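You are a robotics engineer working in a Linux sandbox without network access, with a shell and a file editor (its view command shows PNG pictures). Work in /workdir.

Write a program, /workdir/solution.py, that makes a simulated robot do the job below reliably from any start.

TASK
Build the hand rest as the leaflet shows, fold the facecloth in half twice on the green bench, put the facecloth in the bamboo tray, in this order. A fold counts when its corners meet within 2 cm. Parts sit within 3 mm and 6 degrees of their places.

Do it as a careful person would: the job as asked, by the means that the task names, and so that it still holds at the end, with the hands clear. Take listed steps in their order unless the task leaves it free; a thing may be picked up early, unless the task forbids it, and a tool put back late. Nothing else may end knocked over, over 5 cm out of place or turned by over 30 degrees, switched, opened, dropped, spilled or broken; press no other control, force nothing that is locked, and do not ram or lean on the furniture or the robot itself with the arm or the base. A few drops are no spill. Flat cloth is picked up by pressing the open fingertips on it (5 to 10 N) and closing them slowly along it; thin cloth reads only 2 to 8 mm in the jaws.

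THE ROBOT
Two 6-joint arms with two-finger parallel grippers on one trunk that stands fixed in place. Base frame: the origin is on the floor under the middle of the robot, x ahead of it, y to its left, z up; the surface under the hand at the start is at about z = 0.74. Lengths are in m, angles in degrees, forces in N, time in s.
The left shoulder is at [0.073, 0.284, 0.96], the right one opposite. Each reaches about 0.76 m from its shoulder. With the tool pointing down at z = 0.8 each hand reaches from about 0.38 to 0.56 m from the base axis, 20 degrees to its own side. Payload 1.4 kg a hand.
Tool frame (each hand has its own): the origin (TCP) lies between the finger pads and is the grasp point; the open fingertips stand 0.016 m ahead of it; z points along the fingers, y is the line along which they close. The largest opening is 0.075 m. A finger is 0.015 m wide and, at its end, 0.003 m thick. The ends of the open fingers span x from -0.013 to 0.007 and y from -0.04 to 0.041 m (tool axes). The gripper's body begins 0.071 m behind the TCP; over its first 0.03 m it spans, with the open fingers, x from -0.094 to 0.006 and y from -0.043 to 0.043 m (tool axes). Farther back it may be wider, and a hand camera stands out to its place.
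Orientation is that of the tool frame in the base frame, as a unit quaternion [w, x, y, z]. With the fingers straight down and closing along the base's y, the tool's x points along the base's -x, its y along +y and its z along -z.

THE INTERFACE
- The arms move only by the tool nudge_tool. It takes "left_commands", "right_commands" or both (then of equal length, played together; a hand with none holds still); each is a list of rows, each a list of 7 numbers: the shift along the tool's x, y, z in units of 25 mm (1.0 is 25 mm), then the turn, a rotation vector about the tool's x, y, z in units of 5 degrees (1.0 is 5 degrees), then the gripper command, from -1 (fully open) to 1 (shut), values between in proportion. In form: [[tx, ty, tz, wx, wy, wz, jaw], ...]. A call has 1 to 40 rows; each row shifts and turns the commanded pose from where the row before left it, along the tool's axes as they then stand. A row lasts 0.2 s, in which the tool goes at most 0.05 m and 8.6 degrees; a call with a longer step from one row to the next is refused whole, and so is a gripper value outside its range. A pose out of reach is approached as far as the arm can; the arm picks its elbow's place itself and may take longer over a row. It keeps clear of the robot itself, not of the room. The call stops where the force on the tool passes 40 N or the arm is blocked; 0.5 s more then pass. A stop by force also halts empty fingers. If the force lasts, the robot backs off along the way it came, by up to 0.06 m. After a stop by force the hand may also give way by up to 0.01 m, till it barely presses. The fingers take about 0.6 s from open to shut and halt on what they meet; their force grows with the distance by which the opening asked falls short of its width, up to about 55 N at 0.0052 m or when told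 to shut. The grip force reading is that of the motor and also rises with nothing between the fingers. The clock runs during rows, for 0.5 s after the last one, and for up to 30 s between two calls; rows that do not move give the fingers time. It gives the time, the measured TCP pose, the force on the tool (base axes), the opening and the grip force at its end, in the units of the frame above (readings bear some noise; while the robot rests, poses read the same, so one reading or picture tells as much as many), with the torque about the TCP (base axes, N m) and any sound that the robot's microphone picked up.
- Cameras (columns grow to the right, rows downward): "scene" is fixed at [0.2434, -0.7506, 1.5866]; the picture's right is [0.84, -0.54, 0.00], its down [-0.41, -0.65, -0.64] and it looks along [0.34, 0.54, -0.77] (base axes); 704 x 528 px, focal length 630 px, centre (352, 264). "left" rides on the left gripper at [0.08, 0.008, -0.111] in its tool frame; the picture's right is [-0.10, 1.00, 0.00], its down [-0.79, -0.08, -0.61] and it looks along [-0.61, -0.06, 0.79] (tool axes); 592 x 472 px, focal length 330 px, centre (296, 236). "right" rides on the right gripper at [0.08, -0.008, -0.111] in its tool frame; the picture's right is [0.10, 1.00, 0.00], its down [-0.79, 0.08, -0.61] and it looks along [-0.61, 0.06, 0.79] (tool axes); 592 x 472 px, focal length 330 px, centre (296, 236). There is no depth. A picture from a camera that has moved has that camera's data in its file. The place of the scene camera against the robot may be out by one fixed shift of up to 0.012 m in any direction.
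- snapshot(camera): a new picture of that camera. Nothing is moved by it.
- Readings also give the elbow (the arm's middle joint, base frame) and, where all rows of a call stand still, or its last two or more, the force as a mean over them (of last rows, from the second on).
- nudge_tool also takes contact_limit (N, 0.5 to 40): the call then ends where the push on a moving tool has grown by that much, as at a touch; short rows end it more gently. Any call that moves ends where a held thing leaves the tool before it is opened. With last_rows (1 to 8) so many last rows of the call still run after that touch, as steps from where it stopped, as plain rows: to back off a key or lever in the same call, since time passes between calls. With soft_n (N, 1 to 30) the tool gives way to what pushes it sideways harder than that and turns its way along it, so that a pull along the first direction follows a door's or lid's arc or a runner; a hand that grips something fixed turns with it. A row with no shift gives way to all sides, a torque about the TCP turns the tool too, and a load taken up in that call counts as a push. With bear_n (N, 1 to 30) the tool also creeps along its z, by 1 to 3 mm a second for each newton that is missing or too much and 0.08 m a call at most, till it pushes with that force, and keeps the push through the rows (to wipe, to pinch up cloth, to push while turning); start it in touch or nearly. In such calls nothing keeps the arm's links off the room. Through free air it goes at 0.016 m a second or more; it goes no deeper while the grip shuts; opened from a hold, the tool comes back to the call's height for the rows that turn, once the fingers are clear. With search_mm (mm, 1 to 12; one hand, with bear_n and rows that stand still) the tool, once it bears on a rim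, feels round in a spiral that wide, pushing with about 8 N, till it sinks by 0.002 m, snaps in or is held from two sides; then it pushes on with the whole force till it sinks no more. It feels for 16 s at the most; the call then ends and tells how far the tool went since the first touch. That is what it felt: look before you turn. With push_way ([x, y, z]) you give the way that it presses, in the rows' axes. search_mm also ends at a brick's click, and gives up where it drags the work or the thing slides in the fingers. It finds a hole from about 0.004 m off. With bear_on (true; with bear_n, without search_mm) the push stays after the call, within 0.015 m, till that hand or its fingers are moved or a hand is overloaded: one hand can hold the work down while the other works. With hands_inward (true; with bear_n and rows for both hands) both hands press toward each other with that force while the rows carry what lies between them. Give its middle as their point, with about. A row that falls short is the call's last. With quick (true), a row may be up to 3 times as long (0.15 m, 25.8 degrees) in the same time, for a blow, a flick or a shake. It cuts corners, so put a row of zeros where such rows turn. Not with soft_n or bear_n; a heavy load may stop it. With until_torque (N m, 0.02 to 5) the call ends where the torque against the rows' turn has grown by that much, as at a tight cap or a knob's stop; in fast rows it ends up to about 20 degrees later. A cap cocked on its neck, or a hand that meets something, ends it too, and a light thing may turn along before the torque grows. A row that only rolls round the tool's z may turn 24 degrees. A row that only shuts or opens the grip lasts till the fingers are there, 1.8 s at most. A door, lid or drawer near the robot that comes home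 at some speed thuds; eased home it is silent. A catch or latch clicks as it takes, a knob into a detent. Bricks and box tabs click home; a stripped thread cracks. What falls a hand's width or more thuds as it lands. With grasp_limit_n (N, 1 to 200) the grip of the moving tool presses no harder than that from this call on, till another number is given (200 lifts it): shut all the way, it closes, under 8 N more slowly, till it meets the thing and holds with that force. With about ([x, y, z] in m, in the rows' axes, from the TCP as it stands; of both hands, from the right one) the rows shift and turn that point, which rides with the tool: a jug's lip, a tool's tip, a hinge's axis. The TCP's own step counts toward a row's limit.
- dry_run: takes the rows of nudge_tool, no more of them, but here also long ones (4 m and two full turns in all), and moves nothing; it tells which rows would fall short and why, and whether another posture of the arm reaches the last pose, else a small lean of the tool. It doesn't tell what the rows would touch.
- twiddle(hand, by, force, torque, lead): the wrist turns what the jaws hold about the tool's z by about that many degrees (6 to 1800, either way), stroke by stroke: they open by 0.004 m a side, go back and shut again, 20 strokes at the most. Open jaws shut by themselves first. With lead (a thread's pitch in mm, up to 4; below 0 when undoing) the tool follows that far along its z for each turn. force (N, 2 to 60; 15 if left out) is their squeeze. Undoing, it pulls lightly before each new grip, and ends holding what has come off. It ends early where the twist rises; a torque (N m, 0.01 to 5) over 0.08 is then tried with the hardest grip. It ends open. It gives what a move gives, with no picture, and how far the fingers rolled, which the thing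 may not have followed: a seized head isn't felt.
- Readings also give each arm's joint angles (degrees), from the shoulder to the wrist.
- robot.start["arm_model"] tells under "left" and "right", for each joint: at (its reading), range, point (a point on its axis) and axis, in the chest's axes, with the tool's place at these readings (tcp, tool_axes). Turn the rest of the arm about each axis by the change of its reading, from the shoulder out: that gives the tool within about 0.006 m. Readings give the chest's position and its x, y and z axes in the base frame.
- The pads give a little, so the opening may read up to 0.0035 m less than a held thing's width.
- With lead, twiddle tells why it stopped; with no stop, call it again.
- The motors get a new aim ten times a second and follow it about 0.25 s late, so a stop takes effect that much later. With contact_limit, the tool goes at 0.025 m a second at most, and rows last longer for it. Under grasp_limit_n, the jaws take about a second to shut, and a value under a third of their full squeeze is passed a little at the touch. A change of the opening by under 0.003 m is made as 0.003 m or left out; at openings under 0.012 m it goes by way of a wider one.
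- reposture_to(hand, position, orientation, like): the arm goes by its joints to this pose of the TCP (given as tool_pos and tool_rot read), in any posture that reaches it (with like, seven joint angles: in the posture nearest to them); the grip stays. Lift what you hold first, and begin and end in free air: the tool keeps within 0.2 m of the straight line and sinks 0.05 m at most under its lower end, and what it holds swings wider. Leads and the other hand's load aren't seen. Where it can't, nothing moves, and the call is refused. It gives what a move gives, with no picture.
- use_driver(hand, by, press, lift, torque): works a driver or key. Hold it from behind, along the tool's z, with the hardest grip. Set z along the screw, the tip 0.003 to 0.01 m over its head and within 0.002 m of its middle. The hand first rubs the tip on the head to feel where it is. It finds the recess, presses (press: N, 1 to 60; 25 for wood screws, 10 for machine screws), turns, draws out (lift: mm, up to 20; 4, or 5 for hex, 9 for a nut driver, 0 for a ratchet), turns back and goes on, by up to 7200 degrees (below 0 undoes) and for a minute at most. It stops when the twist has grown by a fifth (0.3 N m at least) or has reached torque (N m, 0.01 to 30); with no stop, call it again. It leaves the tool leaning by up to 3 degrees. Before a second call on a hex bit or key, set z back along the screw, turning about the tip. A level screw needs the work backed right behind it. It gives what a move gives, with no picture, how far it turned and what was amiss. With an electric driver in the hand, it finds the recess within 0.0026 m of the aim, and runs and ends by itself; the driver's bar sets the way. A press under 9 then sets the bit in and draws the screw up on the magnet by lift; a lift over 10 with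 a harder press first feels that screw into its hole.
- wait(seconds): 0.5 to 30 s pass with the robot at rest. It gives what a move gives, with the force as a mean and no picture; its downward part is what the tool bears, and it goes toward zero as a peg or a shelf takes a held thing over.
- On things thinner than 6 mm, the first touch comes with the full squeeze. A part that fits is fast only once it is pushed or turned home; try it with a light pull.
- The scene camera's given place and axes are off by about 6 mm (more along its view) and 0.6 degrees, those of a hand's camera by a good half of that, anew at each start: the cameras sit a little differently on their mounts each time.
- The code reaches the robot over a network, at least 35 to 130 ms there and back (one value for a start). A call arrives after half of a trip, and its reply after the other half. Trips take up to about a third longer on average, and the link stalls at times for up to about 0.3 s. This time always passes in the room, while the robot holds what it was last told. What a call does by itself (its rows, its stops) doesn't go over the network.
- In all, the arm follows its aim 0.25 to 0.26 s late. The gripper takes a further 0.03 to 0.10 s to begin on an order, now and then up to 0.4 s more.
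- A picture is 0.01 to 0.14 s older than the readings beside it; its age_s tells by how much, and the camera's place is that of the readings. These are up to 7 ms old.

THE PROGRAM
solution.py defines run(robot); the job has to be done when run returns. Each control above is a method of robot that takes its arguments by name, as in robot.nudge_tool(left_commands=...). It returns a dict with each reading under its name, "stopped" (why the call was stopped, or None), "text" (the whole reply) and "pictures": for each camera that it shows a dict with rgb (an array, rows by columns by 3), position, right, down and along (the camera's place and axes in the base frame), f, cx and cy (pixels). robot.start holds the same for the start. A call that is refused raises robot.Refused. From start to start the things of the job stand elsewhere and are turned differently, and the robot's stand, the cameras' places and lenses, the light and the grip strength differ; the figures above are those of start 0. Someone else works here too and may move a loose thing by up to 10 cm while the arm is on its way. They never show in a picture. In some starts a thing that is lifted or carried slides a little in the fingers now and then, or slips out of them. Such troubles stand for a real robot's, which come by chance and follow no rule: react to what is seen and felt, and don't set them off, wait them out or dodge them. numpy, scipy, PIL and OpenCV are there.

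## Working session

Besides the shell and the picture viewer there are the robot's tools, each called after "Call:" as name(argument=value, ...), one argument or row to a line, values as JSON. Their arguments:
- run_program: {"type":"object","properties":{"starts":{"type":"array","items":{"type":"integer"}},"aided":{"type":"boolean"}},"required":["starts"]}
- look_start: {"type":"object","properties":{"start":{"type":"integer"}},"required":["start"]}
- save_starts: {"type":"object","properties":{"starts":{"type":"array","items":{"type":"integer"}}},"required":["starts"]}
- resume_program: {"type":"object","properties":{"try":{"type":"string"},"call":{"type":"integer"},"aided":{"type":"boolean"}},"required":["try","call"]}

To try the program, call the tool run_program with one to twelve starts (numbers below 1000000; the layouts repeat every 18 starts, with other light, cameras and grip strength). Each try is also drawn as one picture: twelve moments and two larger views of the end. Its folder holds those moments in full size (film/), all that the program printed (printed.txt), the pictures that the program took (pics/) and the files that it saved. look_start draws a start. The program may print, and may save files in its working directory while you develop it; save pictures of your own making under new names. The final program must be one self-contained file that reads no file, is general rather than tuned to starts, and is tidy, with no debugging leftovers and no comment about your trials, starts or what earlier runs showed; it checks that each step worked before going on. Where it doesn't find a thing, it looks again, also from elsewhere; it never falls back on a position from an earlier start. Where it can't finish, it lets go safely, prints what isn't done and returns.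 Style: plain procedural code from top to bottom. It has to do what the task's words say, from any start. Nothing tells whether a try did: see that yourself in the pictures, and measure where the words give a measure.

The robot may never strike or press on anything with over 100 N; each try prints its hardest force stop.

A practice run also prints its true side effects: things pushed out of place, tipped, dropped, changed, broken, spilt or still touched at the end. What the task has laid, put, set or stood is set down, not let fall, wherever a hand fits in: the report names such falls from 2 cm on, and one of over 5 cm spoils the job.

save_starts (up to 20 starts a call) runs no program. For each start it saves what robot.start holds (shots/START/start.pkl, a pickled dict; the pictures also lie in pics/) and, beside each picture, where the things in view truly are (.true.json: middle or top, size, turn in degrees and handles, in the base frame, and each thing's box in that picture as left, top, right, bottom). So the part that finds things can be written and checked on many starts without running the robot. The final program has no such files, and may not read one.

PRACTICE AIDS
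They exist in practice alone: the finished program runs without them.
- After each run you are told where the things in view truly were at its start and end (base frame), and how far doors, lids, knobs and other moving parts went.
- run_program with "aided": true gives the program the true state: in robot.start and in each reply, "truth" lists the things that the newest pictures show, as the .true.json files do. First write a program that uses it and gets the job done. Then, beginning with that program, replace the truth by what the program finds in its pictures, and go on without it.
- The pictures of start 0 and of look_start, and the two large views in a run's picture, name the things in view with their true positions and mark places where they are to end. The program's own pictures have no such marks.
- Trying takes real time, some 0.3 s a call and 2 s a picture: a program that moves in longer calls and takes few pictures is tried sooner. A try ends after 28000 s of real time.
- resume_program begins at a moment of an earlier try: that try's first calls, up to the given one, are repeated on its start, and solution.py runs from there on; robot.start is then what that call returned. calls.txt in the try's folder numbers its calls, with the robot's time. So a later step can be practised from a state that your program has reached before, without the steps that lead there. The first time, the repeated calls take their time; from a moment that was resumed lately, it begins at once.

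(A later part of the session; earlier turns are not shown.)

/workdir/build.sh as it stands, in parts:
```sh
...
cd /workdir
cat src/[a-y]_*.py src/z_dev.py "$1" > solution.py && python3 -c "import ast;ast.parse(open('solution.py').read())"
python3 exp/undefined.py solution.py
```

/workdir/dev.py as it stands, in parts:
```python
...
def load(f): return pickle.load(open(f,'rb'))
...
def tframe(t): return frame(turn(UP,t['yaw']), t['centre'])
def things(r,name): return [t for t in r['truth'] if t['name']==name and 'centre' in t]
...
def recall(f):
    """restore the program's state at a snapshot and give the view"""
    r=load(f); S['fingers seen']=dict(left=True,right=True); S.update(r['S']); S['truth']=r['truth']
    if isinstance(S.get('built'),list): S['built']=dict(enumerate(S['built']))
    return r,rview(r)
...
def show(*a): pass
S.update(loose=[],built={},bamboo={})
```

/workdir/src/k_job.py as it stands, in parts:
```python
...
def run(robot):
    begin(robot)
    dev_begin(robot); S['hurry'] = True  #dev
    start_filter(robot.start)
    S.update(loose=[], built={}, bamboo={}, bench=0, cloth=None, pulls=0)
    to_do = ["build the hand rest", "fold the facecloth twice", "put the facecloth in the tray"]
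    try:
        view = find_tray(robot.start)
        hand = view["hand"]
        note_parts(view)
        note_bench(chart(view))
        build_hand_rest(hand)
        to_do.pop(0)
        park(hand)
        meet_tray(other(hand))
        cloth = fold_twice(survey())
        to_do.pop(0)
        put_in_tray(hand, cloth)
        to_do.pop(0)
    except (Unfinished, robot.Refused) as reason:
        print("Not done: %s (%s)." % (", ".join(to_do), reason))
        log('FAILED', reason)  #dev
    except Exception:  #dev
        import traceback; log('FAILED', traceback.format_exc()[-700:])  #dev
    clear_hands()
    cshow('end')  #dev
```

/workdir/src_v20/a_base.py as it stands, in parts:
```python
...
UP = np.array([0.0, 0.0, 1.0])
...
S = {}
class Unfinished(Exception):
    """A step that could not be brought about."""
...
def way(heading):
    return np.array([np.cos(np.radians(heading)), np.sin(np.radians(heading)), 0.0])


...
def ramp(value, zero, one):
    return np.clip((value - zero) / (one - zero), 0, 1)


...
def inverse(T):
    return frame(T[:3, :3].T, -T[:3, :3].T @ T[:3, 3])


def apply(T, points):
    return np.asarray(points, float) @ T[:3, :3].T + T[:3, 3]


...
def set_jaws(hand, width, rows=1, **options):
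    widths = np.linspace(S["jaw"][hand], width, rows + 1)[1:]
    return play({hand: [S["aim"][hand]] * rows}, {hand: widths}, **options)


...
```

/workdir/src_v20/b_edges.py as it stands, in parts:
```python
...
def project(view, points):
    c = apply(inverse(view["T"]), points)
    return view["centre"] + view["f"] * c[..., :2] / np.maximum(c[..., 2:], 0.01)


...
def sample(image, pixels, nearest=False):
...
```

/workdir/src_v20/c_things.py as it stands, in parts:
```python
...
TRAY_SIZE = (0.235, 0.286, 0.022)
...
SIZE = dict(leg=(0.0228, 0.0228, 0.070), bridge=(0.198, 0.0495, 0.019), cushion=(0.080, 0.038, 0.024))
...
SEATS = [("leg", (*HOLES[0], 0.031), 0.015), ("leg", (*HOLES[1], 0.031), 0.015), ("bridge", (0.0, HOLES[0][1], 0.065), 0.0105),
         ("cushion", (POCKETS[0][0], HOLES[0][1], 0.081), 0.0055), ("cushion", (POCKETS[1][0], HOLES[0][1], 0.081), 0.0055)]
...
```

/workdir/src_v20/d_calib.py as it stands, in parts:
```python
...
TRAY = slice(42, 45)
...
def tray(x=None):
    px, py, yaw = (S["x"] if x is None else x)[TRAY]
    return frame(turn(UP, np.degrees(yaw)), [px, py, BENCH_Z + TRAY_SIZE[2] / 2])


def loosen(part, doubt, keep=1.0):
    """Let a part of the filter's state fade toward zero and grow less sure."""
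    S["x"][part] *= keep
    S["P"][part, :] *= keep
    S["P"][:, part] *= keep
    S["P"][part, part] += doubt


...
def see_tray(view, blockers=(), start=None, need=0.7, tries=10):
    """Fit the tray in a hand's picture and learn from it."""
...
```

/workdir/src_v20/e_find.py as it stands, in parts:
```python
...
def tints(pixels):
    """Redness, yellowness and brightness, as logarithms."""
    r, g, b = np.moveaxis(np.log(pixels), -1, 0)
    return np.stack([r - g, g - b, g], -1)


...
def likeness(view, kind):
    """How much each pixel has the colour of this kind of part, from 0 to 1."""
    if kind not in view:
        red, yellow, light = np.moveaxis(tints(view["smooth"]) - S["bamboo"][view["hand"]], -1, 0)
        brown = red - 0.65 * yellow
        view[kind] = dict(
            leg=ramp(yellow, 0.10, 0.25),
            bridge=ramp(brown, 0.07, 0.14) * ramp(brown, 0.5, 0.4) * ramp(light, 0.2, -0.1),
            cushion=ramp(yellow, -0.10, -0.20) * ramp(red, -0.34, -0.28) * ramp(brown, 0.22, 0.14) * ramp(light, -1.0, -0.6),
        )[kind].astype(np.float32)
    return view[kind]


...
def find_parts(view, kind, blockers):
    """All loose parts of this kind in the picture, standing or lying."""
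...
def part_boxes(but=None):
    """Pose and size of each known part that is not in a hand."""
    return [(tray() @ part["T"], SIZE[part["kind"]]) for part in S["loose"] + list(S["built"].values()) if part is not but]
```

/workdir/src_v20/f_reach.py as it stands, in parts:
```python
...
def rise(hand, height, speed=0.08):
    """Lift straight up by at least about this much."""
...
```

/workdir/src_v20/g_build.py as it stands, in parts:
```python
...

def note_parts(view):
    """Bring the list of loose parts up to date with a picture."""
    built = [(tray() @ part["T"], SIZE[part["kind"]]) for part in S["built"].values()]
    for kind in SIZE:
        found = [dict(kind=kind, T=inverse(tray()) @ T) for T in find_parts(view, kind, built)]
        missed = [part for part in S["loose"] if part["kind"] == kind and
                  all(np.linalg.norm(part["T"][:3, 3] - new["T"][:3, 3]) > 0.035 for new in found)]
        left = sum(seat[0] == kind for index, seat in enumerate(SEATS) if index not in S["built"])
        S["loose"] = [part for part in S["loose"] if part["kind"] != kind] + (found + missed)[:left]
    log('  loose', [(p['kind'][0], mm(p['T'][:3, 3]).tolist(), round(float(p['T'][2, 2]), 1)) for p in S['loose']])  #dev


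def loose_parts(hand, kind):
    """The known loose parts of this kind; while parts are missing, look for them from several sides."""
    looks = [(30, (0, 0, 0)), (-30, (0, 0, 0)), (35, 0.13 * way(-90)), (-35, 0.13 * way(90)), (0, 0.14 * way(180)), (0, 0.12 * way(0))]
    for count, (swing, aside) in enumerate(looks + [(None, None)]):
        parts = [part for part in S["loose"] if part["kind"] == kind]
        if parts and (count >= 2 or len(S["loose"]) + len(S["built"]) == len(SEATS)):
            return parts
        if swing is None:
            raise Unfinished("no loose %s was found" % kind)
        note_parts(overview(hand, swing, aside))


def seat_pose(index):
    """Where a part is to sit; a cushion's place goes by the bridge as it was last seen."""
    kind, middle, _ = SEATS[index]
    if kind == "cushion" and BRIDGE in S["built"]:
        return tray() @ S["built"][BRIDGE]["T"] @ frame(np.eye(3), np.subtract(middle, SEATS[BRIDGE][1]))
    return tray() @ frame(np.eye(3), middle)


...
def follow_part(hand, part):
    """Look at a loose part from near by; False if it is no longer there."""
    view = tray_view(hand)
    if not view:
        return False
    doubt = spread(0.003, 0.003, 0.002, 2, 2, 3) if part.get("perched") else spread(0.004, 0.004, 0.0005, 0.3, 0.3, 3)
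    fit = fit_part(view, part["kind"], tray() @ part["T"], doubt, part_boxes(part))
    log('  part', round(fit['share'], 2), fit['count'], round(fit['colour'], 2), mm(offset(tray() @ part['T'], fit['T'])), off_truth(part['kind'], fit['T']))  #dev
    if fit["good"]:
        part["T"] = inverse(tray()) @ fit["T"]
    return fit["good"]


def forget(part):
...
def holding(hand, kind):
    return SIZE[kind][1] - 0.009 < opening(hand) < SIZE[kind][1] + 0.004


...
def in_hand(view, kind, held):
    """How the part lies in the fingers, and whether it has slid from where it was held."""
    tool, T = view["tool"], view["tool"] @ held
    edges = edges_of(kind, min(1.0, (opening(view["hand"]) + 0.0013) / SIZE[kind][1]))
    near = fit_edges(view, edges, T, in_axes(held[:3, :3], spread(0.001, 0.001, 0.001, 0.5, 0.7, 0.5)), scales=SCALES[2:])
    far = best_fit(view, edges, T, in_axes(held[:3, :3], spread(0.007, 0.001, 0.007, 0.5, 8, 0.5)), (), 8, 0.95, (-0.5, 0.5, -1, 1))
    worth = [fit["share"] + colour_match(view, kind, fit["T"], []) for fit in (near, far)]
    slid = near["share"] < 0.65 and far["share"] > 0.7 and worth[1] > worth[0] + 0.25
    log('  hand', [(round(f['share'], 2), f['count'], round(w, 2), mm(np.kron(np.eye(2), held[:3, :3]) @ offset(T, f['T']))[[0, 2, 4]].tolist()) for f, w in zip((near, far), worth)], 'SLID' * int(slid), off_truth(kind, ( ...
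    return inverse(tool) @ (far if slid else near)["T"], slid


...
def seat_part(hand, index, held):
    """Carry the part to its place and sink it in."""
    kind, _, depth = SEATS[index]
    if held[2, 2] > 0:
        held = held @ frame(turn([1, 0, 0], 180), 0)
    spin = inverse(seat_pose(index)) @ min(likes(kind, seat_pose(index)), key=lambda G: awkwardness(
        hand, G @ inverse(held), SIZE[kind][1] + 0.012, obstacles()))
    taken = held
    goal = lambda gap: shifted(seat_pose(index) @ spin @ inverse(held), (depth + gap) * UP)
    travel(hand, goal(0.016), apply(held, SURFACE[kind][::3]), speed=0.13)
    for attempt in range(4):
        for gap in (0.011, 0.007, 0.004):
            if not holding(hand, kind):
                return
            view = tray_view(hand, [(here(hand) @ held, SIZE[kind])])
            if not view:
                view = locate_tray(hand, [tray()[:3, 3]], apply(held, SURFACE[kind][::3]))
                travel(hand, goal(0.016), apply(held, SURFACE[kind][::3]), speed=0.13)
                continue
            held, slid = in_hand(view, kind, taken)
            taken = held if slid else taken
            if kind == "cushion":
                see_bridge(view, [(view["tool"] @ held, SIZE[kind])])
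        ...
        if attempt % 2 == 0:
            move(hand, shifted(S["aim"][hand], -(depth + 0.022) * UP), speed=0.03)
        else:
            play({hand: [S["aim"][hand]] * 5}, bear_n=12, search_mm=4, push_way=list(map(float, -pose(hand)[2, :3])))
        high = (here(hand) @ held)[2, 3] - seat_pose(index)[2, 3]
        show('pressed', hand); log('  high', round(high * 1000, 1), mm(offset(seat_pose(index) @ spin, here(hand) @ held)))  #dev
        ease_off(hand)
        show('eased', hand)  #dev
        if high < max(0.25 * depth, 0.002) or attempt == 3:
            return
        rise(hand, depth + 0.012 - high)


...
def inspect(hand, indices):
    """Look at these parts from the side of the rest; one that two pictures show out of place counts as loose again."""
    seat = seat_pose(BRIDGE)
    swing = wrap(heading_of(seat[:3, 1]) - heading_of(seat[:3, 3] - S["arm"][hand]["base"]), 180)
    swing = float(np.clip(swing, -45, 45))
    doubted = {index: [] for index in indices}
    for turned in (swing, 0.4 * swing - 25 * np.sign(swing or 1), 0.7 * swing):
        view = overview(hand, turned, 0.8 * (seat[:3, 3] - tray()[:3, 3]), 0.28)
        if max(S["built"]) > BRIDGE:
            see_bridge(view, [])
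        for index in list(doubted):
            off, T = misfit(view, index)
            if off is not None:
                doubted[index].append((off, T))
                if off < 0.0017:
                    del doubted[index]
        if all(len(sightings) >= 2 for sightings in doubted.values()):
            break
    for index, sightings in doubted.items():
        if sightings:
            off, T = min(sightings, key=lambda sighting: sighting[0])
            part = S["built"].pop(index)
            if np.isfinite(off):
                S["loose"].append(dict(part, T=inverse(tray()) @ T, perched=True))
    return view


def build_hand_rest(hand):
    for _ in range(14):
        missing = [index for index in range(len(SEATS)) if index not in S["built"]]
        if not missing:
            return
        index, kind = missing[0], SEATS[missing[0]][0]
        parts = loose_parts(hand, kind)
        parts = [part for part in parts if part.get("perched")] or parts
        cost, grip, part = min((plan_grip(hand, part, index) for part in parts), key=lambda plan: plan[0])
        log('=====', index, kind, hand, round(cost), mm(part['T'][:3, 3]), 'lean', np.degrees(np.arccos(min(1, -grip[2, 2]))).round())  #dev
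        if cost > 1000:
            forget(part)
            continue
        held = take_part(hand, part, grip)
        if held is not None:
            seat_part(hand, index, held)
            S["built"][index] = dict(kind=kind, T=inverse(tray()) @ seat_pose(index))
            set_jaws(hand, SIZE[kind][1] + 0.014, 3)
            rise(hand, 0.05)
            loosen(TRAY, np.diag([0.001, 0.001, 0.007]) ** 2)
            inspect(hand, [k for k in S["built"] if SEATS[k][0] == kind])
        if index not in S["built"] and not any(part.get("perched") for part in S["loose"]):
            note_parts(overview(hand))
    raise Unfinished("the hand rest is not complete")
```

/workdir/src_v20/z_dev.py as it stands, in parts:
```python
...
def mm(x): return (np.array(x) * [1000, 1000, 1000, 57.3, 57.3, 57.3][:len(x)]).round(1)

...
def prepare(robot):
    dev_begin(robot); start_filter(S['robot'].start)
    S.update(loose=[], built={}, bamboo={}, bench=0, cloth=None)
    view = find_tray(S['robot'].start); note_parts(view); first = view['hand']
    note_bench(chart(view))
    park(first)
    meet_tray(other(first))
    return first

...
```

```bash
cd /workdir; sed -n '76,85p;133,162p' runs/035_start47/log.txt | cut -c1-210; grep -n "=====\|high\|sits\|loose\|closed" runs/035_start39/log.txt | cut -c1-180 | head -40; grep -h "sits" runs/035_*/log.txt runs/011_*/log.txt | awk '{for(i=1;i<=NF;i++) if($i=="off") print $(i+1)}' | sort -n | tr '\n' ' '
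```

```text
[ 163.6]   tray 0.94 320
[ 163.6]   loose [('l', [-52.2, 85.3, 22.4], -0.0), ('l', [-82.0, -131.8, 7.2], -0.0), ('b', [-0.3, 24.4, 6.4], 1.0), ('c', [57.4, -52.5, 7.5], 1.0), ('c', [175.0, -240.6, 1.4], 1.0)]
[ 163.6] ===== 0 leg right 145 [ -82.  -131.8    7.2] lean 130.0
[ 169.3]   tray 0.84 214
[ 169.3]   part 0.47 103 0.33 [-0.3  0.4  0.6 -2.9 -0.  -0. ] err [-32.3 -15.6 -23.5]
[ 175.1]   tray 0.95 329
[ 175.1]   loose [('l', [-52.2, 85.7, 22.4], 0.0), ('b', [-0.3, 24.6, 6.3], 1.0), ('c', [57.6, -52.4, 7.4], 1.0), ('c', [175.0, -240.6, 1.4], 1.0)]
[ 179.5]   tray 0.93 322
[ 179.5]   loose [('l', [-49.5, -115.9, 30.6], 1.0), ('l', [-52.0, 86.2, 22.0], 0.0), ('b', [0.2, 24.6, 6.2], 1.0), ('c', [57.6, -52.2, 7.5], 1.0), ('c', [175.0, -240.6, 1.4], 1.0)]
[ 179.5] ===== 0 leg right 179 [ -49.5 -115.9   30.6] lean 25.0
[ 278.6]   loose [('l', [-55.3, 80.9, 21.8], -0.0), ('l', [69.5, -130.9, 7.5], 0.0), ('b', [-0.4, 24.8, 6.2], 1.0), ('c', [57.7, -52.0, 7.4], 1.0), ('c', [175.0, -240.6, 1.4], 1.0)]
[ 278.6] ===== 0 leg right 121 [  69.5 -130.9    7.5] lean 130.0
[ 283.6]   tray 0.93 58
[ 283.6]   part 0.5 103 0.45 [ 0.1 -1.2 -3.7  0.4  0.   0. ] err [ 121.6 -214.1  -15.5]
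[ 289.2]   tray 0.97 326
[ 289.2]   loose [('l', [-55.5, 81.0, 22.4], 0.0), ('b', [-0.7, 24.8, 6.4], 1.0), ('c', [57.9, -52.4, 7.3], 1.0), ('c', [175.0, -240.6, 1.4], 1.0)]
[ 293.2]   tray 0.97 315
[ 293.2]   loose [('l', [-55.3, 81.0, 21.9], -0.0), ('l', [72.3, -131.1, 7.7], 0.0), ('b', [-0.3, 24.8, 6.2], 1.0), ('c', [57.4, -52.1, 7.5], 1.0), ('c', [175.0, -240.6, 1.4], 1.0)]
[ 293.2] ===== 0 leg right 116 [  72.3 -131.1    7.7] lean 125.0
[ 298.1]   tray 0.97 61
[ 298.1]   part 0.5 103 0.49 [ 0.1 -1.  -5.2  0.5 -0.   0. ] err [ 122.9 -214.1  -15.5]
[ 303.9]   tray 0.96 328
[ 303.9]   loose [('l', [-55.5, 80.9, 22.4], -0.0), ('b', [-0.6, 24.9, 6.4], 1.0), ('c', [57.0, -52.3, 7.5], 1.0), ('c', [175.0, -240.6, 1.4], 1.0)]
[ 307.9]   tray 0.97 317
[ 307.9]   loose [('l', [-55.3, 81.0, 21.8], -0.0), ('l', [77.5, -130.5, 7.7], 0.0), ('b', [-0.4, 24.8, 6.1], 1.0), ('c', [57.3, -52.0, 7.6], 1.0), ('c', [175.0, -240.6, 1.4], 1.0)]
[ 307.9] ===== 0 leg right 115 [  77.5 -130.5    7.7] lean 130.0
[ 312.9]   tray 0.91 61
[ 312.9]   part 0.45 103 0.44 [ 0.1 -1.9 -2.1  1.9  0.  -0. ] err [ 131.4 -214.6  -15.4]
[ 318.8]   tray 0.96 327
[ 318.8]   loose [('l', [-55.6, 80.9, 22.4], -0.0), ('b', [-0.7, 24.9, 6.4], 1.0), ('c', [56.9, -52.3, 7.5], 1.0), ('c', [175.0, -240.6, 1.4], 1.0)]
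[ 322.9]   tray 0.97 319
[ 322.9]   loose [('l', [-55.2, 81.0, 21.9], -0.0), ('b', [-0.3, 24.8, 6.2], 1.0), ('c', [57.4, -52.0, 7.5], 1.0), ('c', [175.0, -240.6, 1.4], 1.0)]
[ 328.2]   tray 0.95 270
[ 328.2]   loose [('l', [-55.7, 80.8, 22.4], -0.0), ('b', [-0.6, 24.8, 6.1], 1.0), ('c', [56.9, -52.2, 7.6], 1.0), ('c', [175.0, -240.6, 1.4], 1.0)]
[ 328.2] ===== 0 leg right 1077 [-55.7  80.8  22.4] lean 60.0
[ 332.9]   tray 0.93 338
[ 332.9]   loose [('l', [-55.4, 80.8, 21.9], -0.0), ('b', [-0.5, 24.7, 6.3], 1.0), ('c', [57.7, -52.1, 7.4], 1.0), ('c', [175.0, -240.6, 1.4], 1.0)]
[ 338.2]   tray 0.95 270
[ 338.2]   loose [('l', [-55.8, 80.9, 22.4], -0.0), ('l', [-106.0, -73.6, 7.4], -0.0), ('b', [-0.6, 24.7, 6.0], 1.0), ('c', [57.0, -52.3, 7.5], 1.0), ('c', [175.0, -240.6, 1.4], 1.0)]
[ 338.2] ===== 0 leg right 395 [-106.   -73.6    7.4] lean 55.0
2:[  11.7]   loose [('l', [39.7, -115.4, 30.7], 1.0), ('l', [-49.6, -115.8, 30.8], 1.0), ('b', [0.2, 24.6, 6.0], 1.0), ('c', [56.3, -51.3, 7.8], 1.0), ('c', [-57.1, -54.8, 7.9], 1.
3:[  11.7] ===== 0 leg right 12 [  39.7 -115.4   30.7] lean 0.0
8:[  24.9] closed     r p=[ 0.4243 -0.1193  0.7972] err=[ 0.7 -0.4  2.8] rot=[-0.2  0.   0.1] F=[-0.5, -0.5, 1.7] open=0.0228 ff=58.2 stop=None
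17:[  40.0]   high -1.4 [ 0.4  0.1 -1.4 -0.1 -0.5 -0.2]
20:[  47.2]   sits 0 0.94 73 1.0 [-1.4 -0.  -0.7 -0.1  0.4 -0.1] off 0.8 [([-49.3, -116.0, 31.0], 0, 0), ([-71.2, 111.2, 31.0], 44, 0)]
21:[  47.2] ===== 1 leg right 13 [ -49.6 -115.8   30.8] lean 0.0
26:[  63.6] closed     r p=[ 0.5188 -0.1364  0.7993] err=[ 1.6 -2.2 -4.3] rot=[0.  0.5 0. ] F=[0.7, 0.5, -0.6] open=0.0228 ff=58.7 stop=None
29:[  75.4]   sits 0 0.96 74 1.0 [-1.4  0.2 -0.8  0.3  0.3 -0.1] off 0.7 [([-48.4, -86.6, 31.0], 0, 0), ([-71.2, 111.2, 31.0], 44, 0)]
30:[  75.4]   sits 1 0.38 74 0.06 [-0.7  0.3 -0.2 -0.3 -0.8  0. ] off 1.3 [([-48.4, -86.6, 31.0], 0, 0), ([-71.2, 111.2, 31.0], 44, 0)]
32:[  78.5]   sits 1 0.85 81 0.0 [ 2.4  0.6 -3.  -0.9  5.   0.3] off 7.3 [([-48.4, -86.6, 31.0], 0, 0), ([-71.2, 111.2, 31.0], 44, 0)]
33:[  78.5] ===== 1 leg right 11 [ 72.1 111.1  28. ] lean 0.0
37:[  84.7]   loose [('l', [-50.3, -87.6, 30.5], 1.0), ('b', [-0.1, 24.1, 6.0], 1.0), ('c', [56.5, -51.4, 7.9], 1.0), ('c', [-64.9, -57.6, 8.4], 1.0)]
38:[  84.7] ===== 1 leg right 14 [-50.3 -87.6  30.5] lean 0.0
43:[  94.9] closed     r p=[ 0.5137 -0.1662  0.7967] err=[ 1.1 -0.3  3.5] rot=[ 0.4 -0.5 -0. ] F=[0.4, 0.5, 1.3] open=0.0228 ff=59.0 stop=None
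52:[ 106.1]   high -2.0 [ 0.   0.9 -2.  -0.  -0.1 -0.1]
55:[ 113.8]   sits 0 0.93 73 1.0 [-1.4  0.3 -0.9  0.6  0.2 -0.2] off 0.7 [([69.0, 112.7, 31.0], -45, 0), ([-71.2, 111.2, 31.0], 44, 0)]
56:[ 113.8]   sits 1 0.95 75 1.0 [-1.   0.3 -0.2  0.4  0.8  0. ] off 1.3 [([69.0, 112.7, 31.0], -45, 0), ([-71.2, 111.2, 31.0], 44, 0)]
57:[ 113.8] ===== 2 bridge right 21 [-0.1 24.1  6. ] lean 0.0
62:[ 123.1] closed     r p=[ 0.4485 -0.2687  0.7647] err=[ 1.3 -1.3  0.7] rot=[ 0.  -0.4 -0.1] F=[1.6, 0.6, 1.7] open=0.0496 ff=59.3 stop=None
71:[ 132.7]   high -1.0 [-0.6  1.  -1.   0.   0.2 -0.1]
74:[ 139.5]   sits 2 0.95 334 0.97 [-0.4 -0.1  1.   1.4 -0.  -0.2] off 0.8 [([-1.6, 111.9, 65.0], 0, 0)]
75:[ 139.5] ===== 3 cushion right 8 [ 56.5 -51.4   7.9] lean 0.0
80:[ 148.7] closed     r p=[ 0.4021 -0.1846  0.7706] err=[ 3.6 -1.7  0.2] rot=[ 0.5 -0.6  0.2] F=[0.1, -0.7, 2.0] open=0.033 ff=57.5 stop=None
92:[ 160.6]   high -1.9 [-0.9 -0.6 -1.9 -0.2  0.6  0. ]
96:[ 167.3]   sits 3 0.98 76 0.81 [-1.   0.5 -2.3  0.  -1.3 -0.5] off 1.0 [([-56.4, -51.3, 8.0], -2, 0), ([-51.1, 112.0, 81.0], 0, 0)]
97:[ 167.3] ===== 4 cushion right 17 [-64.9 -57.6   8.4] lean 5.0
102:[ 179.7] closed     r p=[ 0.5174 -0.2011  0.7719] err=[-0.9  1.9 -4.8] rot=[-0.   0.6 -0.4] F=[1.3, 0.7, 0.8] open=0.033 ff=57.3 stop=None
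114:[ 190.8]   high -1.0 [-3.3 -0.9 -1.  -0.1  0.5  0.1]
118:[ 197.8]   sits 3 0.98 79 0.79 [-1.2  0.2 -2.1 -0.  -1.4 -0.3] off 0.8 [([50.9, 112.2, 81.0], 0, 0), ([-51.1, 112.0, 81.0], 0, 0)]
119:[ 197.8]   sits 4 0.98 83 0.78 [-0.1  1.2 -2.3  0.3 -0.3  0.1] off 0.9 [([50.9, 112.2, 81.0], 0, 0), ([-51.1, 112.0, 81.0], 0, 0)]
0.2 0.3 0.3 0.3 0.4 0.4 0.4 0.4 0.4 0.5 0.5 0.5 0.5 0.5 0.5 0.5 0.5 0.5 0.5 0.5 0.5 0.5 0.6 0.6 0.6 0.6 0.6 0.6 0.6 0.6 0.6 0.6 0.6 0.6 0.6 0.6 0.6 0.6 0.6 0.7 0.7 0.7 0.7 0.7 0.7 0.7 0.7 0.7 0.7 0.7 0.7 0.7 0.7 0.7 0.7 0.7 0.7 0.7 0.8 0.8 0.8 0.8 0.8 0.8 0.8 0.8 0.8 0.8 0.8 0.8 0.8 0.8 0.8 0.8 0.8 0.8 0.8 0.8 0.8 0.8 0.8 0.8 0.8 0.8 0.8 0.8 0.8 0.9 0.9 0.9 0.9 0.9 0.9 0.9 0.9 0.9 0.9 0.9 0.9 0.9 0.9 0.9 0.9 0.9 0.9 0.9 0.9 0.9 0.9 0.9 1.0 1.0 1.0 1.0 1.0 1.0 1.0 1.0 1.0 1.0 1.0 1.0 1.1 1.1 1.1 1.1 1.1 1.1 1.1 1.1 1.1 1.1 1.1 1.1 1.1 1.2 1.2 1.2 1.2 1.2 1.2 1.2 1.2 1.2 1.2 1.3 1.3 1.3 1.3 1.3 1.3 1.3 1.4 1.4 1.6 1.6 1.7 1.7 1.8 1.8 1.9 2.5 3.2 3.3 4.7 6.4 7.3 8.0 8.2 9.5 
```

```bash
cd /workdir; cat > exp/k48.py <<'EOF'
exec(open('/workdir/dev.py').read())
from multiprocessing import Pool
def one(d):
    out=[]
    fs=[f for f in sorted(glob.glob(d+'/snap_*')) if 'locate_tray' in f or 'tray_view' in f]
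    r,v=recall(fs[0])
    fs=[f for f in fs if load(f)['S'].get('bamboo')]
    res=[]
    for f in fs[::4][:12]:
        r,v=recall(f)
        if v['hand'] not in S['bamboo']: continue
        see_tray(v,part_boxes())
        tt=things(r,'bamboo tray')
        if not tt: continue
        T=tframe(tt[0])
        for c in things(r,'wrist cushion'):
            p=apply(tray(),apply(inverse(T),c['centre']))+0.011*UP
            px=project(v,p[None])
            if sample(v['free'],px,nearest=True)[0]>0 and 10<px[0,0]<580 and 10<px[0,1]<460:
                res.append(tints(sample(v['smooth'],px))[0]-S['bamboo'][v['hand']])
    return d[-7:],len(res),np.percentile(res,[20,50,80],axis=0).round(2).T.tolist() if res else None
with Pool(8) as P:
    for x in P.map(one,sorted(glob.glob('/workdir/runs/035_*'))+sorted(glob.glob('/workdir/runs/011_*'))): print(*x)
EOF
nproc; timeout 500 python3 exp/k48.py 2>&1 | tail -30
```

```text
2
start36 11 [[-0.14, -0.13, -0.12], [-0.27, -0.26, -0.26], [0.17, 0.47, 0.51]]
start37 8 [[-0.11, -0.11, -0.09], [-0.25, -0.24, -0.23], [-0.26, -0.05, 0.04]]
start38 21 [[-0.1, -0.08, -0.04], [-0.22, -0.21, -0.11], [0.03, 0.04, 0.12]]
start39 12 [[-0.17, -0.16, -0.15], [-0.26, -0.25, -0.24], [0.41, 0.63, 0.68]]
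start40 7 [[-0.12, -0.11, -0.1], [-0.25, -0.23, -0.23], [-0.07, 0.01, 0.15]]
start41 8 [[-0.12, -0.11, -0.07], [-0.26, -0.25, -0.22], [-0.22, -0.1, 0.1]]
start44 8 [[-0.12, -0.11, -0.09], [-0.25, -0.24, -0.23], [-0.53, -0.13, 0.15]]
start47 6 [[-0.11, -0.08, -0.05], [-0.17, -0.14, -0.08], [0.23, 0.35, 0.36]]
start48 10 [[-0.12, -0.1, -0.09], [-0.24, -0.23, -0.22], [-0.12, 0.07, 0.14]]
start50 12 [[-0.21, -0.18, -0.17], [-0.3, -0.3, -0.28], [0.29, 0.62, 0.66]]
start51 5 [[-0.17, -0.17, -0.15], [-0.3, -0.29, -0.27], [0.06, 0.45, 0.5]]
start52 10 [[-0.12, -0.08, -0.07], [-0.26, -0.24, -0.21], [-0.2, -0.06, 0.14]]
start17 8 [[-0.16, -0.15, -0.14], [-0.27, -0.27, -0.25], [0.05, 0.38, 0.58]]
start18 10 [[-0.17, -0.17, -0.16], [-0.3, -0.3, -0.29], [0.19, 0.46, 0.53]]
start19 12 [[-0.11, -0.1, -0.09], [-0.24, -0.23, -0.22], [-0.21, -0.06, 0.14]]
start22 8 [[-0.11, -0.1, -0.09], [-0.23, -0.23, -0.22], [-0.02, 0.11, 0.17]]
start23 9 [[-0.11, -0.09, -0.07], [-0.25, -0.23, -0.22], [-0.18, -0.11, 0.09]]
start24 10 [[-0.11, -0.09, -0.08], [-0.23, -0.23, -0.2], [-0.37, -0.14, 0.04]]
start25 7 [[-0.16, -0.15, -0.11], [-0.31, -0.3, -0.26], [-0.09, 0.35, 0.38]]
start27 9 [[-0.15, -0.14, -0.14], [-0.26, -0.25, -0.25], [0.21, 0.56, 0.59]]
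start28 15 [[-0.15, -0.15, -0.13], [-0.28, -0.28, -0.27], [0.35, 0.43, 0.52]]
start29 12 [[-0.09, -0.08, -0.06], [-0.19, -0.18, -0.16], [-0.26, 0.06, 0.11]]
start30 9 [[-0.12, -0.11, -0.08], [-0.25, -0.24, -0.23], [-0.39, 0.02, 0.21]]
start33 9 [[-0.19, -0.15, -0.11], [-0.35, -0.32, -0.26], [0.1, 0.25, 0.33]]
```

```bash
cd /workdir; cp -r src src_v21; python3 - <<'EOF'
import re
def sub(f, a, b, n=1):
    s=open(f).read(); assert s.count(a)>=1, (f,a); open(f,'w').write(s.replace(a,b) if n==0 else s.replace(a,b,n))
sub('src/e_find.py','cushion=ramp(yellow, -0.10, -0.20)','cushion=ramp(yellow, -0.045, -0.125)')
g='src/g_build.py'
sub(g,'''        found = [dict(kind=kind, T=inverse(tray()) @ T) for T in find_parts(view, kind, built)]
''','''        found = [dict(kind=kind, T=inverse(tray()) @ T) for T in find_parts(view, kind, built)]
        found = [part for part in found if sum(alike(part, gone) for gone in S["mistaken"]) < 1 + on_tray(part)]
''')
sub(g,'''        missed = [part for part in S["loose"] if part["kind"] == kind and
                  all(np.linalg.norm(part["T"][:3, 3] - new["T"][:3, 3]) > 0.035 for new in found)]
''','''        missed = [part for part in S["loose"] if part["kind"] == kind and not any(alike(part, new, 0.035) for new in found)]
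''')
sub(g,'''+ (found + missed)[:left]''','''+ sorted(found + missed, key=on_tray, reverse=True)[:left]''')
sub(g,'''def note_parts(view):''','''def alike(a, b, within=0.012):
    return a["kind"] == b["kind"] and np.linalg.norm(a["T"][:3, 3] - b["T"][:3, 3]) < within


def on_tray(part):
    return bool((np.abs(part["T"][:2, 3]) < np.array(TRAY_SIZE[:2]) / 2).all())


def note_parts(view):''')
sub(g,'''        if swing is None:
            raise Unfinished("no loose %s was found" % kind)
''','''        if swing is None:
            raise Unfinished("no loose %s was found" % kind)
        if count == 3:
            S["mistaken"].clear()
''')
sub(g,'''        part["T"] = inverse(tray()) @ fit["T"]
    return fit["good"]''','''        part["T"] = inverse(tray()) @ fit["T"]
    else:
        S["mistaken"].append(part)
    return fit["good"]''')
sub(g,'''    slid = near["share"] < 0.65 and far["share"] > 0.7 and worth[1] > worth[0] + 0.25''',
'''    slid = near["share"] < 0.65 and far["share"] > 0.7 and (worth[1] > worth[0] + 0.25 or far["share"] > max(0.93, near["share"] + 0.4))''')
sub(g,'''    """Carry the part to its place and sink it in."""''','''    """Carry the part to its place and sink it in; True if it was felt to go home, None if it left the fingers on the way."""''')
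sub(g,'''            if not holding(hand, kind):
                return
''','''            if not holding(hand, kind):
                return None
''')
sub(g,'''        if high < max(0.25 * depth, 0.002) or attempt == 3:
            return
        rise(hand, depth + 0.012 - high)
''','''        if high < max(0.25 * depth, 0.002) or attempt == 3:
            return bool(high < max(0.25 * depth, 0.002))
        rise(hand, depth + 0.012 - high)
''')
sub(g,'''                if off < 0.0017:''','''                if off < (0.0036 if S["built"][index]["home"] else 0.0017):''')
sub(g,'''        if held is not None:
            seat_part(hand, index, held)
            S["built"][index] = dict(kind=kind, T=inverse(tray()) @ seat_pose(index))
            set_jaws(hand, SIZE[kind][1] + 0.014, 3)
            rise(hand, 0.05)
            loosen(TRAY, np.diag([0.001, 0.001, 0.007]) ** 2)
            inspect(hand, [k for k in S["built"] if SEATS[k][0] == kind])
''','''        if held is not None:
            home = seat_part(hand, index, held)
            set_jaws(hand, SIZE[kind][1] + 0.014, 3)
            rise(hand, 0.05)
            if home is not None:
                S["built"][index] = dict(kind=kind, T=inverse(tray()) @ seat_pose(index), home=home)
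                loosen(TRAY, np.diag([0.001, 0.001, 0.007]) ** 2)
                inspect(hand, [k for k in S["built"] if SEATS[k][0] == kind])
''')
sub('src/k_job.py','S.update(loose=[], built={}','S.update(loose=[], mistaken=[], built={}')
sub('src/z_dev.py','S.update(loose=[], built={}, bamboo={}, bench=0, cloth=None)','S.update(loose=[], mistaken=[], built={}, bamboo={}, bench=0, cloth=None, pulls=0)')
sub('dev.py','S.update(loose=[],built={},bamboo={})','S.update(loose=[],mistaken=[],built={},bamboo={})')
EOF
cat > exp/k49.py <<'EOF'
exec(open('/workdir/dev.py').read())
for d in ['035_start38','035_start47','011_start29','035_start50','035_start44']:
    fs=[f for f in sorted(glob.glob('/workdir/runs/'+d+'/snap_*')) if 'tray_view' in f]
    n=0
    for f in fs:
        r=load(f)
        if r['now'][r['cam']+'_opening']<0.07 or r['now'][r['cam']+'_tool_pos'][2]<0.88: continue
        n+=1
        if n%2: continue
        if n>8: break
        r,v=recall(f); see_tray(v,part_boxes())
        built=[(tray() @ part["T"], SIZE[part["kind"]]) for part in S["built"].values()]
        T=tframe(things(r,'bamboo tray')[0])
        print(d,f[-28:-20],[mm(apply(inverse(tray()),P[:3,3])).round().tolist() for P in find_parts(v,'cushion',built)],'true',[mm(apply(inverse(T),c['centre'])).round().tolist() for c in things(r,'wrist cushion')])
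EOF
timeout 550 python3 exp/k49.py
```

```text
035_start38 snap_003 [[57.0, -52.0, 8.0], [-57.0, -52.0, 8.0]] true [[-56.0, -52.0, 8.0], [57.0, -52.0, 8.0]]
035_start38 snap_013 [[57.0, -53.0, 7.0], [-57.0, -52.0, 8.0], [108.0, -274.0, 2.0]] true [[-56.0, -52.0, 8.0], [57.0, -52.0, 8.0]]
035_start38 snap_015 [[57.0, -52.0, 8.0], [-57.0, -52.0, 8.0]] true [[-56.0, -52.0, 8.0], [57.0, -52.0, 8.0]]
035_start38 snap_018 [[58.0, -52.0, 8.0], [-57.0, -52.0, 7.0], [-42.0, -190.0, 1.0]] true [[-56.0, -52.0, 8.0], [57.0, -52.0, 8.0]]
035_start47 snap_008 [[57.0, -52.0, 8.0], [217.0, -204.0, 2.0]] true [[-56.0, -53.0, 8.0], [57.0, -51.0, 8.0]]
035_start47 snap_024 [[58.0, -60.0, 8.0]] true [[-57.0, -52.0, 8.0], [57.0, -51.0, 8.0]]
035_start47 snap_028 [[58.0, -52.0, 7.0], [-56.0, -52.0, 8.0]] true [[-57.0, -52.0, 8.0], [57.0, -51.0, 8.0]]
035_start47 snap_044 [[57.0, -51.0, 8.0], [-13.0, 180.0, 1.0]] true [[-57.0, -52.0, 8.0], [58.0, -52.0, 8.0]]
011_start29 snap_008 [[57.0, -52.0, 8.0], [-56.0, -52.0, 8.0]] true [[-56.0, -53.0, 8.0], [57.0, -51.0, 8.0]]
011_start29 snap_020 [[57.0, -52.0, 8.0], [-56.0, -52.0, 8.0], [166.0, -226.0, 1.0]] true [[-56.0, -53.0, 8.0], [57.0, -51.0, 8.0]]
011_start29 snap_032 [[166.0, -226.0, 1.0]] true [[-52.0, 110.0, 81.0], [49.0, 111.0, 81.0]]
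035_start50 snap_016 [[-57.0, -52.0, 8.0], [56.0, -52.0, 8.0], [246.0, -21.0, 1.0]] true [[-57.0, -51.0, 8.0], [57.0, -52.0, 8.0]]
035_start50 snap_023 [[-57.0, -52.0, 8.0], [56.0, -52.0, 8.0]] true [[-57.0, -51.0, 8.0], [57.0, -52.0, 8.0]]
035_start50 snap_035 [[235.0, 4.0, 8.0]] true [[54.0, 111.0, 81.0], [-49.0, 112.0, 81.0]]
035_start44 snap_016 [] true [[-57.0, -52.0, 8.0], [57.0, -52.0, 8.0]]
035_start44 snap_028 [] true [[-57.0, -52.0, 8.0], [-51.0, 111.0, 81.0]]
```

```bash
cd /workdir; for d in runs/034_*; do echo $(basename $d) $(grep -h "\] strip\| drag " $d/log.txt | cut -c9-90 | tr '\n' ';') $(grep -h "seize" $d/log.txt | tail -4 | awk '{print $(NF-3),$(NF-2),$(NF-1),$NF}' | tr '\n' ';'); done | cut -c1-260; for d in runs/035_*; do echo $(basename $d) $(grep -h "\] strip" $d/log.txt | cut -c9-90 | tr '\n' ';'); done
```

```text
034_start0 strip (np.int64(28), np.int64(-2), np.int64(1)) 104 drag [24.996 0.075]; drag 0.045 0.250846473047333 [31, 36]; left 46 [-3.4 -6.1];right 42 [-3.6 29.4];right 12 [-9.3 22.1];22 [-12.1 26. ];
034_start12 strip (np.int64(32), np.int64(4), np.int64(1)) 151 drag [56.4 0.12]; drag 0.105 0.17613534544702825 [31, 41]; right 55 [-6.5 23.4];right 15 [-6.2 11.4];17 [ 2.5 -2.5];17 [ 0.1 27.5];
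034_start14 strip (np.int64(30), np.int64(-2), np.int64(1)) 129 drag [31.396 0.075]; right 6 [-2.5 2.5];right 31 [-6.7 17.3];41 [ 2. -16.6];left 191 [0. 0.];
034_start16 strip (np.int64(28), np.int64(1), np.int64(0)) 126 drag [28.783 0.09 ]; 6 [-2.5 10. ];31 [ 0.7 25.5];188 [ 0.6 -5.1];left 258 [0. 0.];
034_start19 strip (np.int64(30), np.int64(16), np.int64(1)) 199 drag [102.635 0.15 ]; drag 0.135 0.1424704754792243 [31, 41]; 40 [ 4. 29.8];right 42 [-5. -5.];40 [ 2.4 39.9];42 [ 5. 17.5];
034_start2 strip (np.int64(31), np.int64(3), np.int64(1)) 139 drag [47.962 0.105]; right 6 [-2.5 7.5];right 31 [-0.7 23.3];169 [ 5. -5.4];left 220 [0. 0.];
034_start22 strip (np.int64(32), np.int64(10), np.int64(1)) 175 drag [80.896 0.135]; drag 0.135 0.15165929460426203 [31, 40]; 43 [ 1.4 -5.4];right 32 [-7.6 24.6];right 20 [-26.5 18.7];12 [ 5. -2.5];
034_start23 strip (np.int64(29), np.int64(10), np.int64(-1)) 158 drag [46.895 0.075]; drag 0.09 0.19857961658326975 [31, 41]; right 387 [0. 0.];right 387 [0. 0.];right 387 [0. 0.];right 387 [0. 0.];
034_start29 strip (np.int64(30), np.int64(17), np.int64(2)) 264 drag [123.575 0.15 ]; 2 [-2.5 0. ];31 [ 1.9 17.2];92 [ 4.6 -16.7];left 235 [0. 0.];
034_start3 strip (np.int64(29), np.int64(-3), np.int64(2)) 106 drag [31.396 0.075]; drag 0.06 0.21760351689008 [31, 40]; 80 [ 3.7 28.7];[ 2.5 -5. ];80 [ 5.9 29.5];right 169 [0. 0.];
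034_start33 strip (np.int64(30), np.int64(15), np.int64(1)) 186 drag [96.689 0.12 ]; drag 0.135 0.13229424549063634 [31, 41]; 163 [ 9.8 43.3];right 485 [0. 0.];right 163 [10.8 42.8];right 485 [0. 0.];
034_start8 strip (np.int64(29), np.int64(10), np.int64(0)) 151 drag [53.999 0.105]; drag 0.105 0.18199909994447822 [36, 36]; left 38 [0.9 1.8];right 37 [-14.1 35.6];22 [-8.6 44. ];right 27 [-11.1 31.1];
035_start36 strip [28 -5 1] 121;
035_start37 strip [30 15 1] 128;
035_start38
035_start39 strip [29 -3 1] 117;
035_start40 strip [30 16 1] 135;
035_start41 strip [30 16 1] 135;
035_start44 strip [30 15 1] 128;
035_start47
035_start48 strip [33 5 1] 139;
035_start50 strip [30 -2 1] 124;
035_start51 strip [29 16 1] 124;
035_start52 strip [30 -3 1] 126;
```

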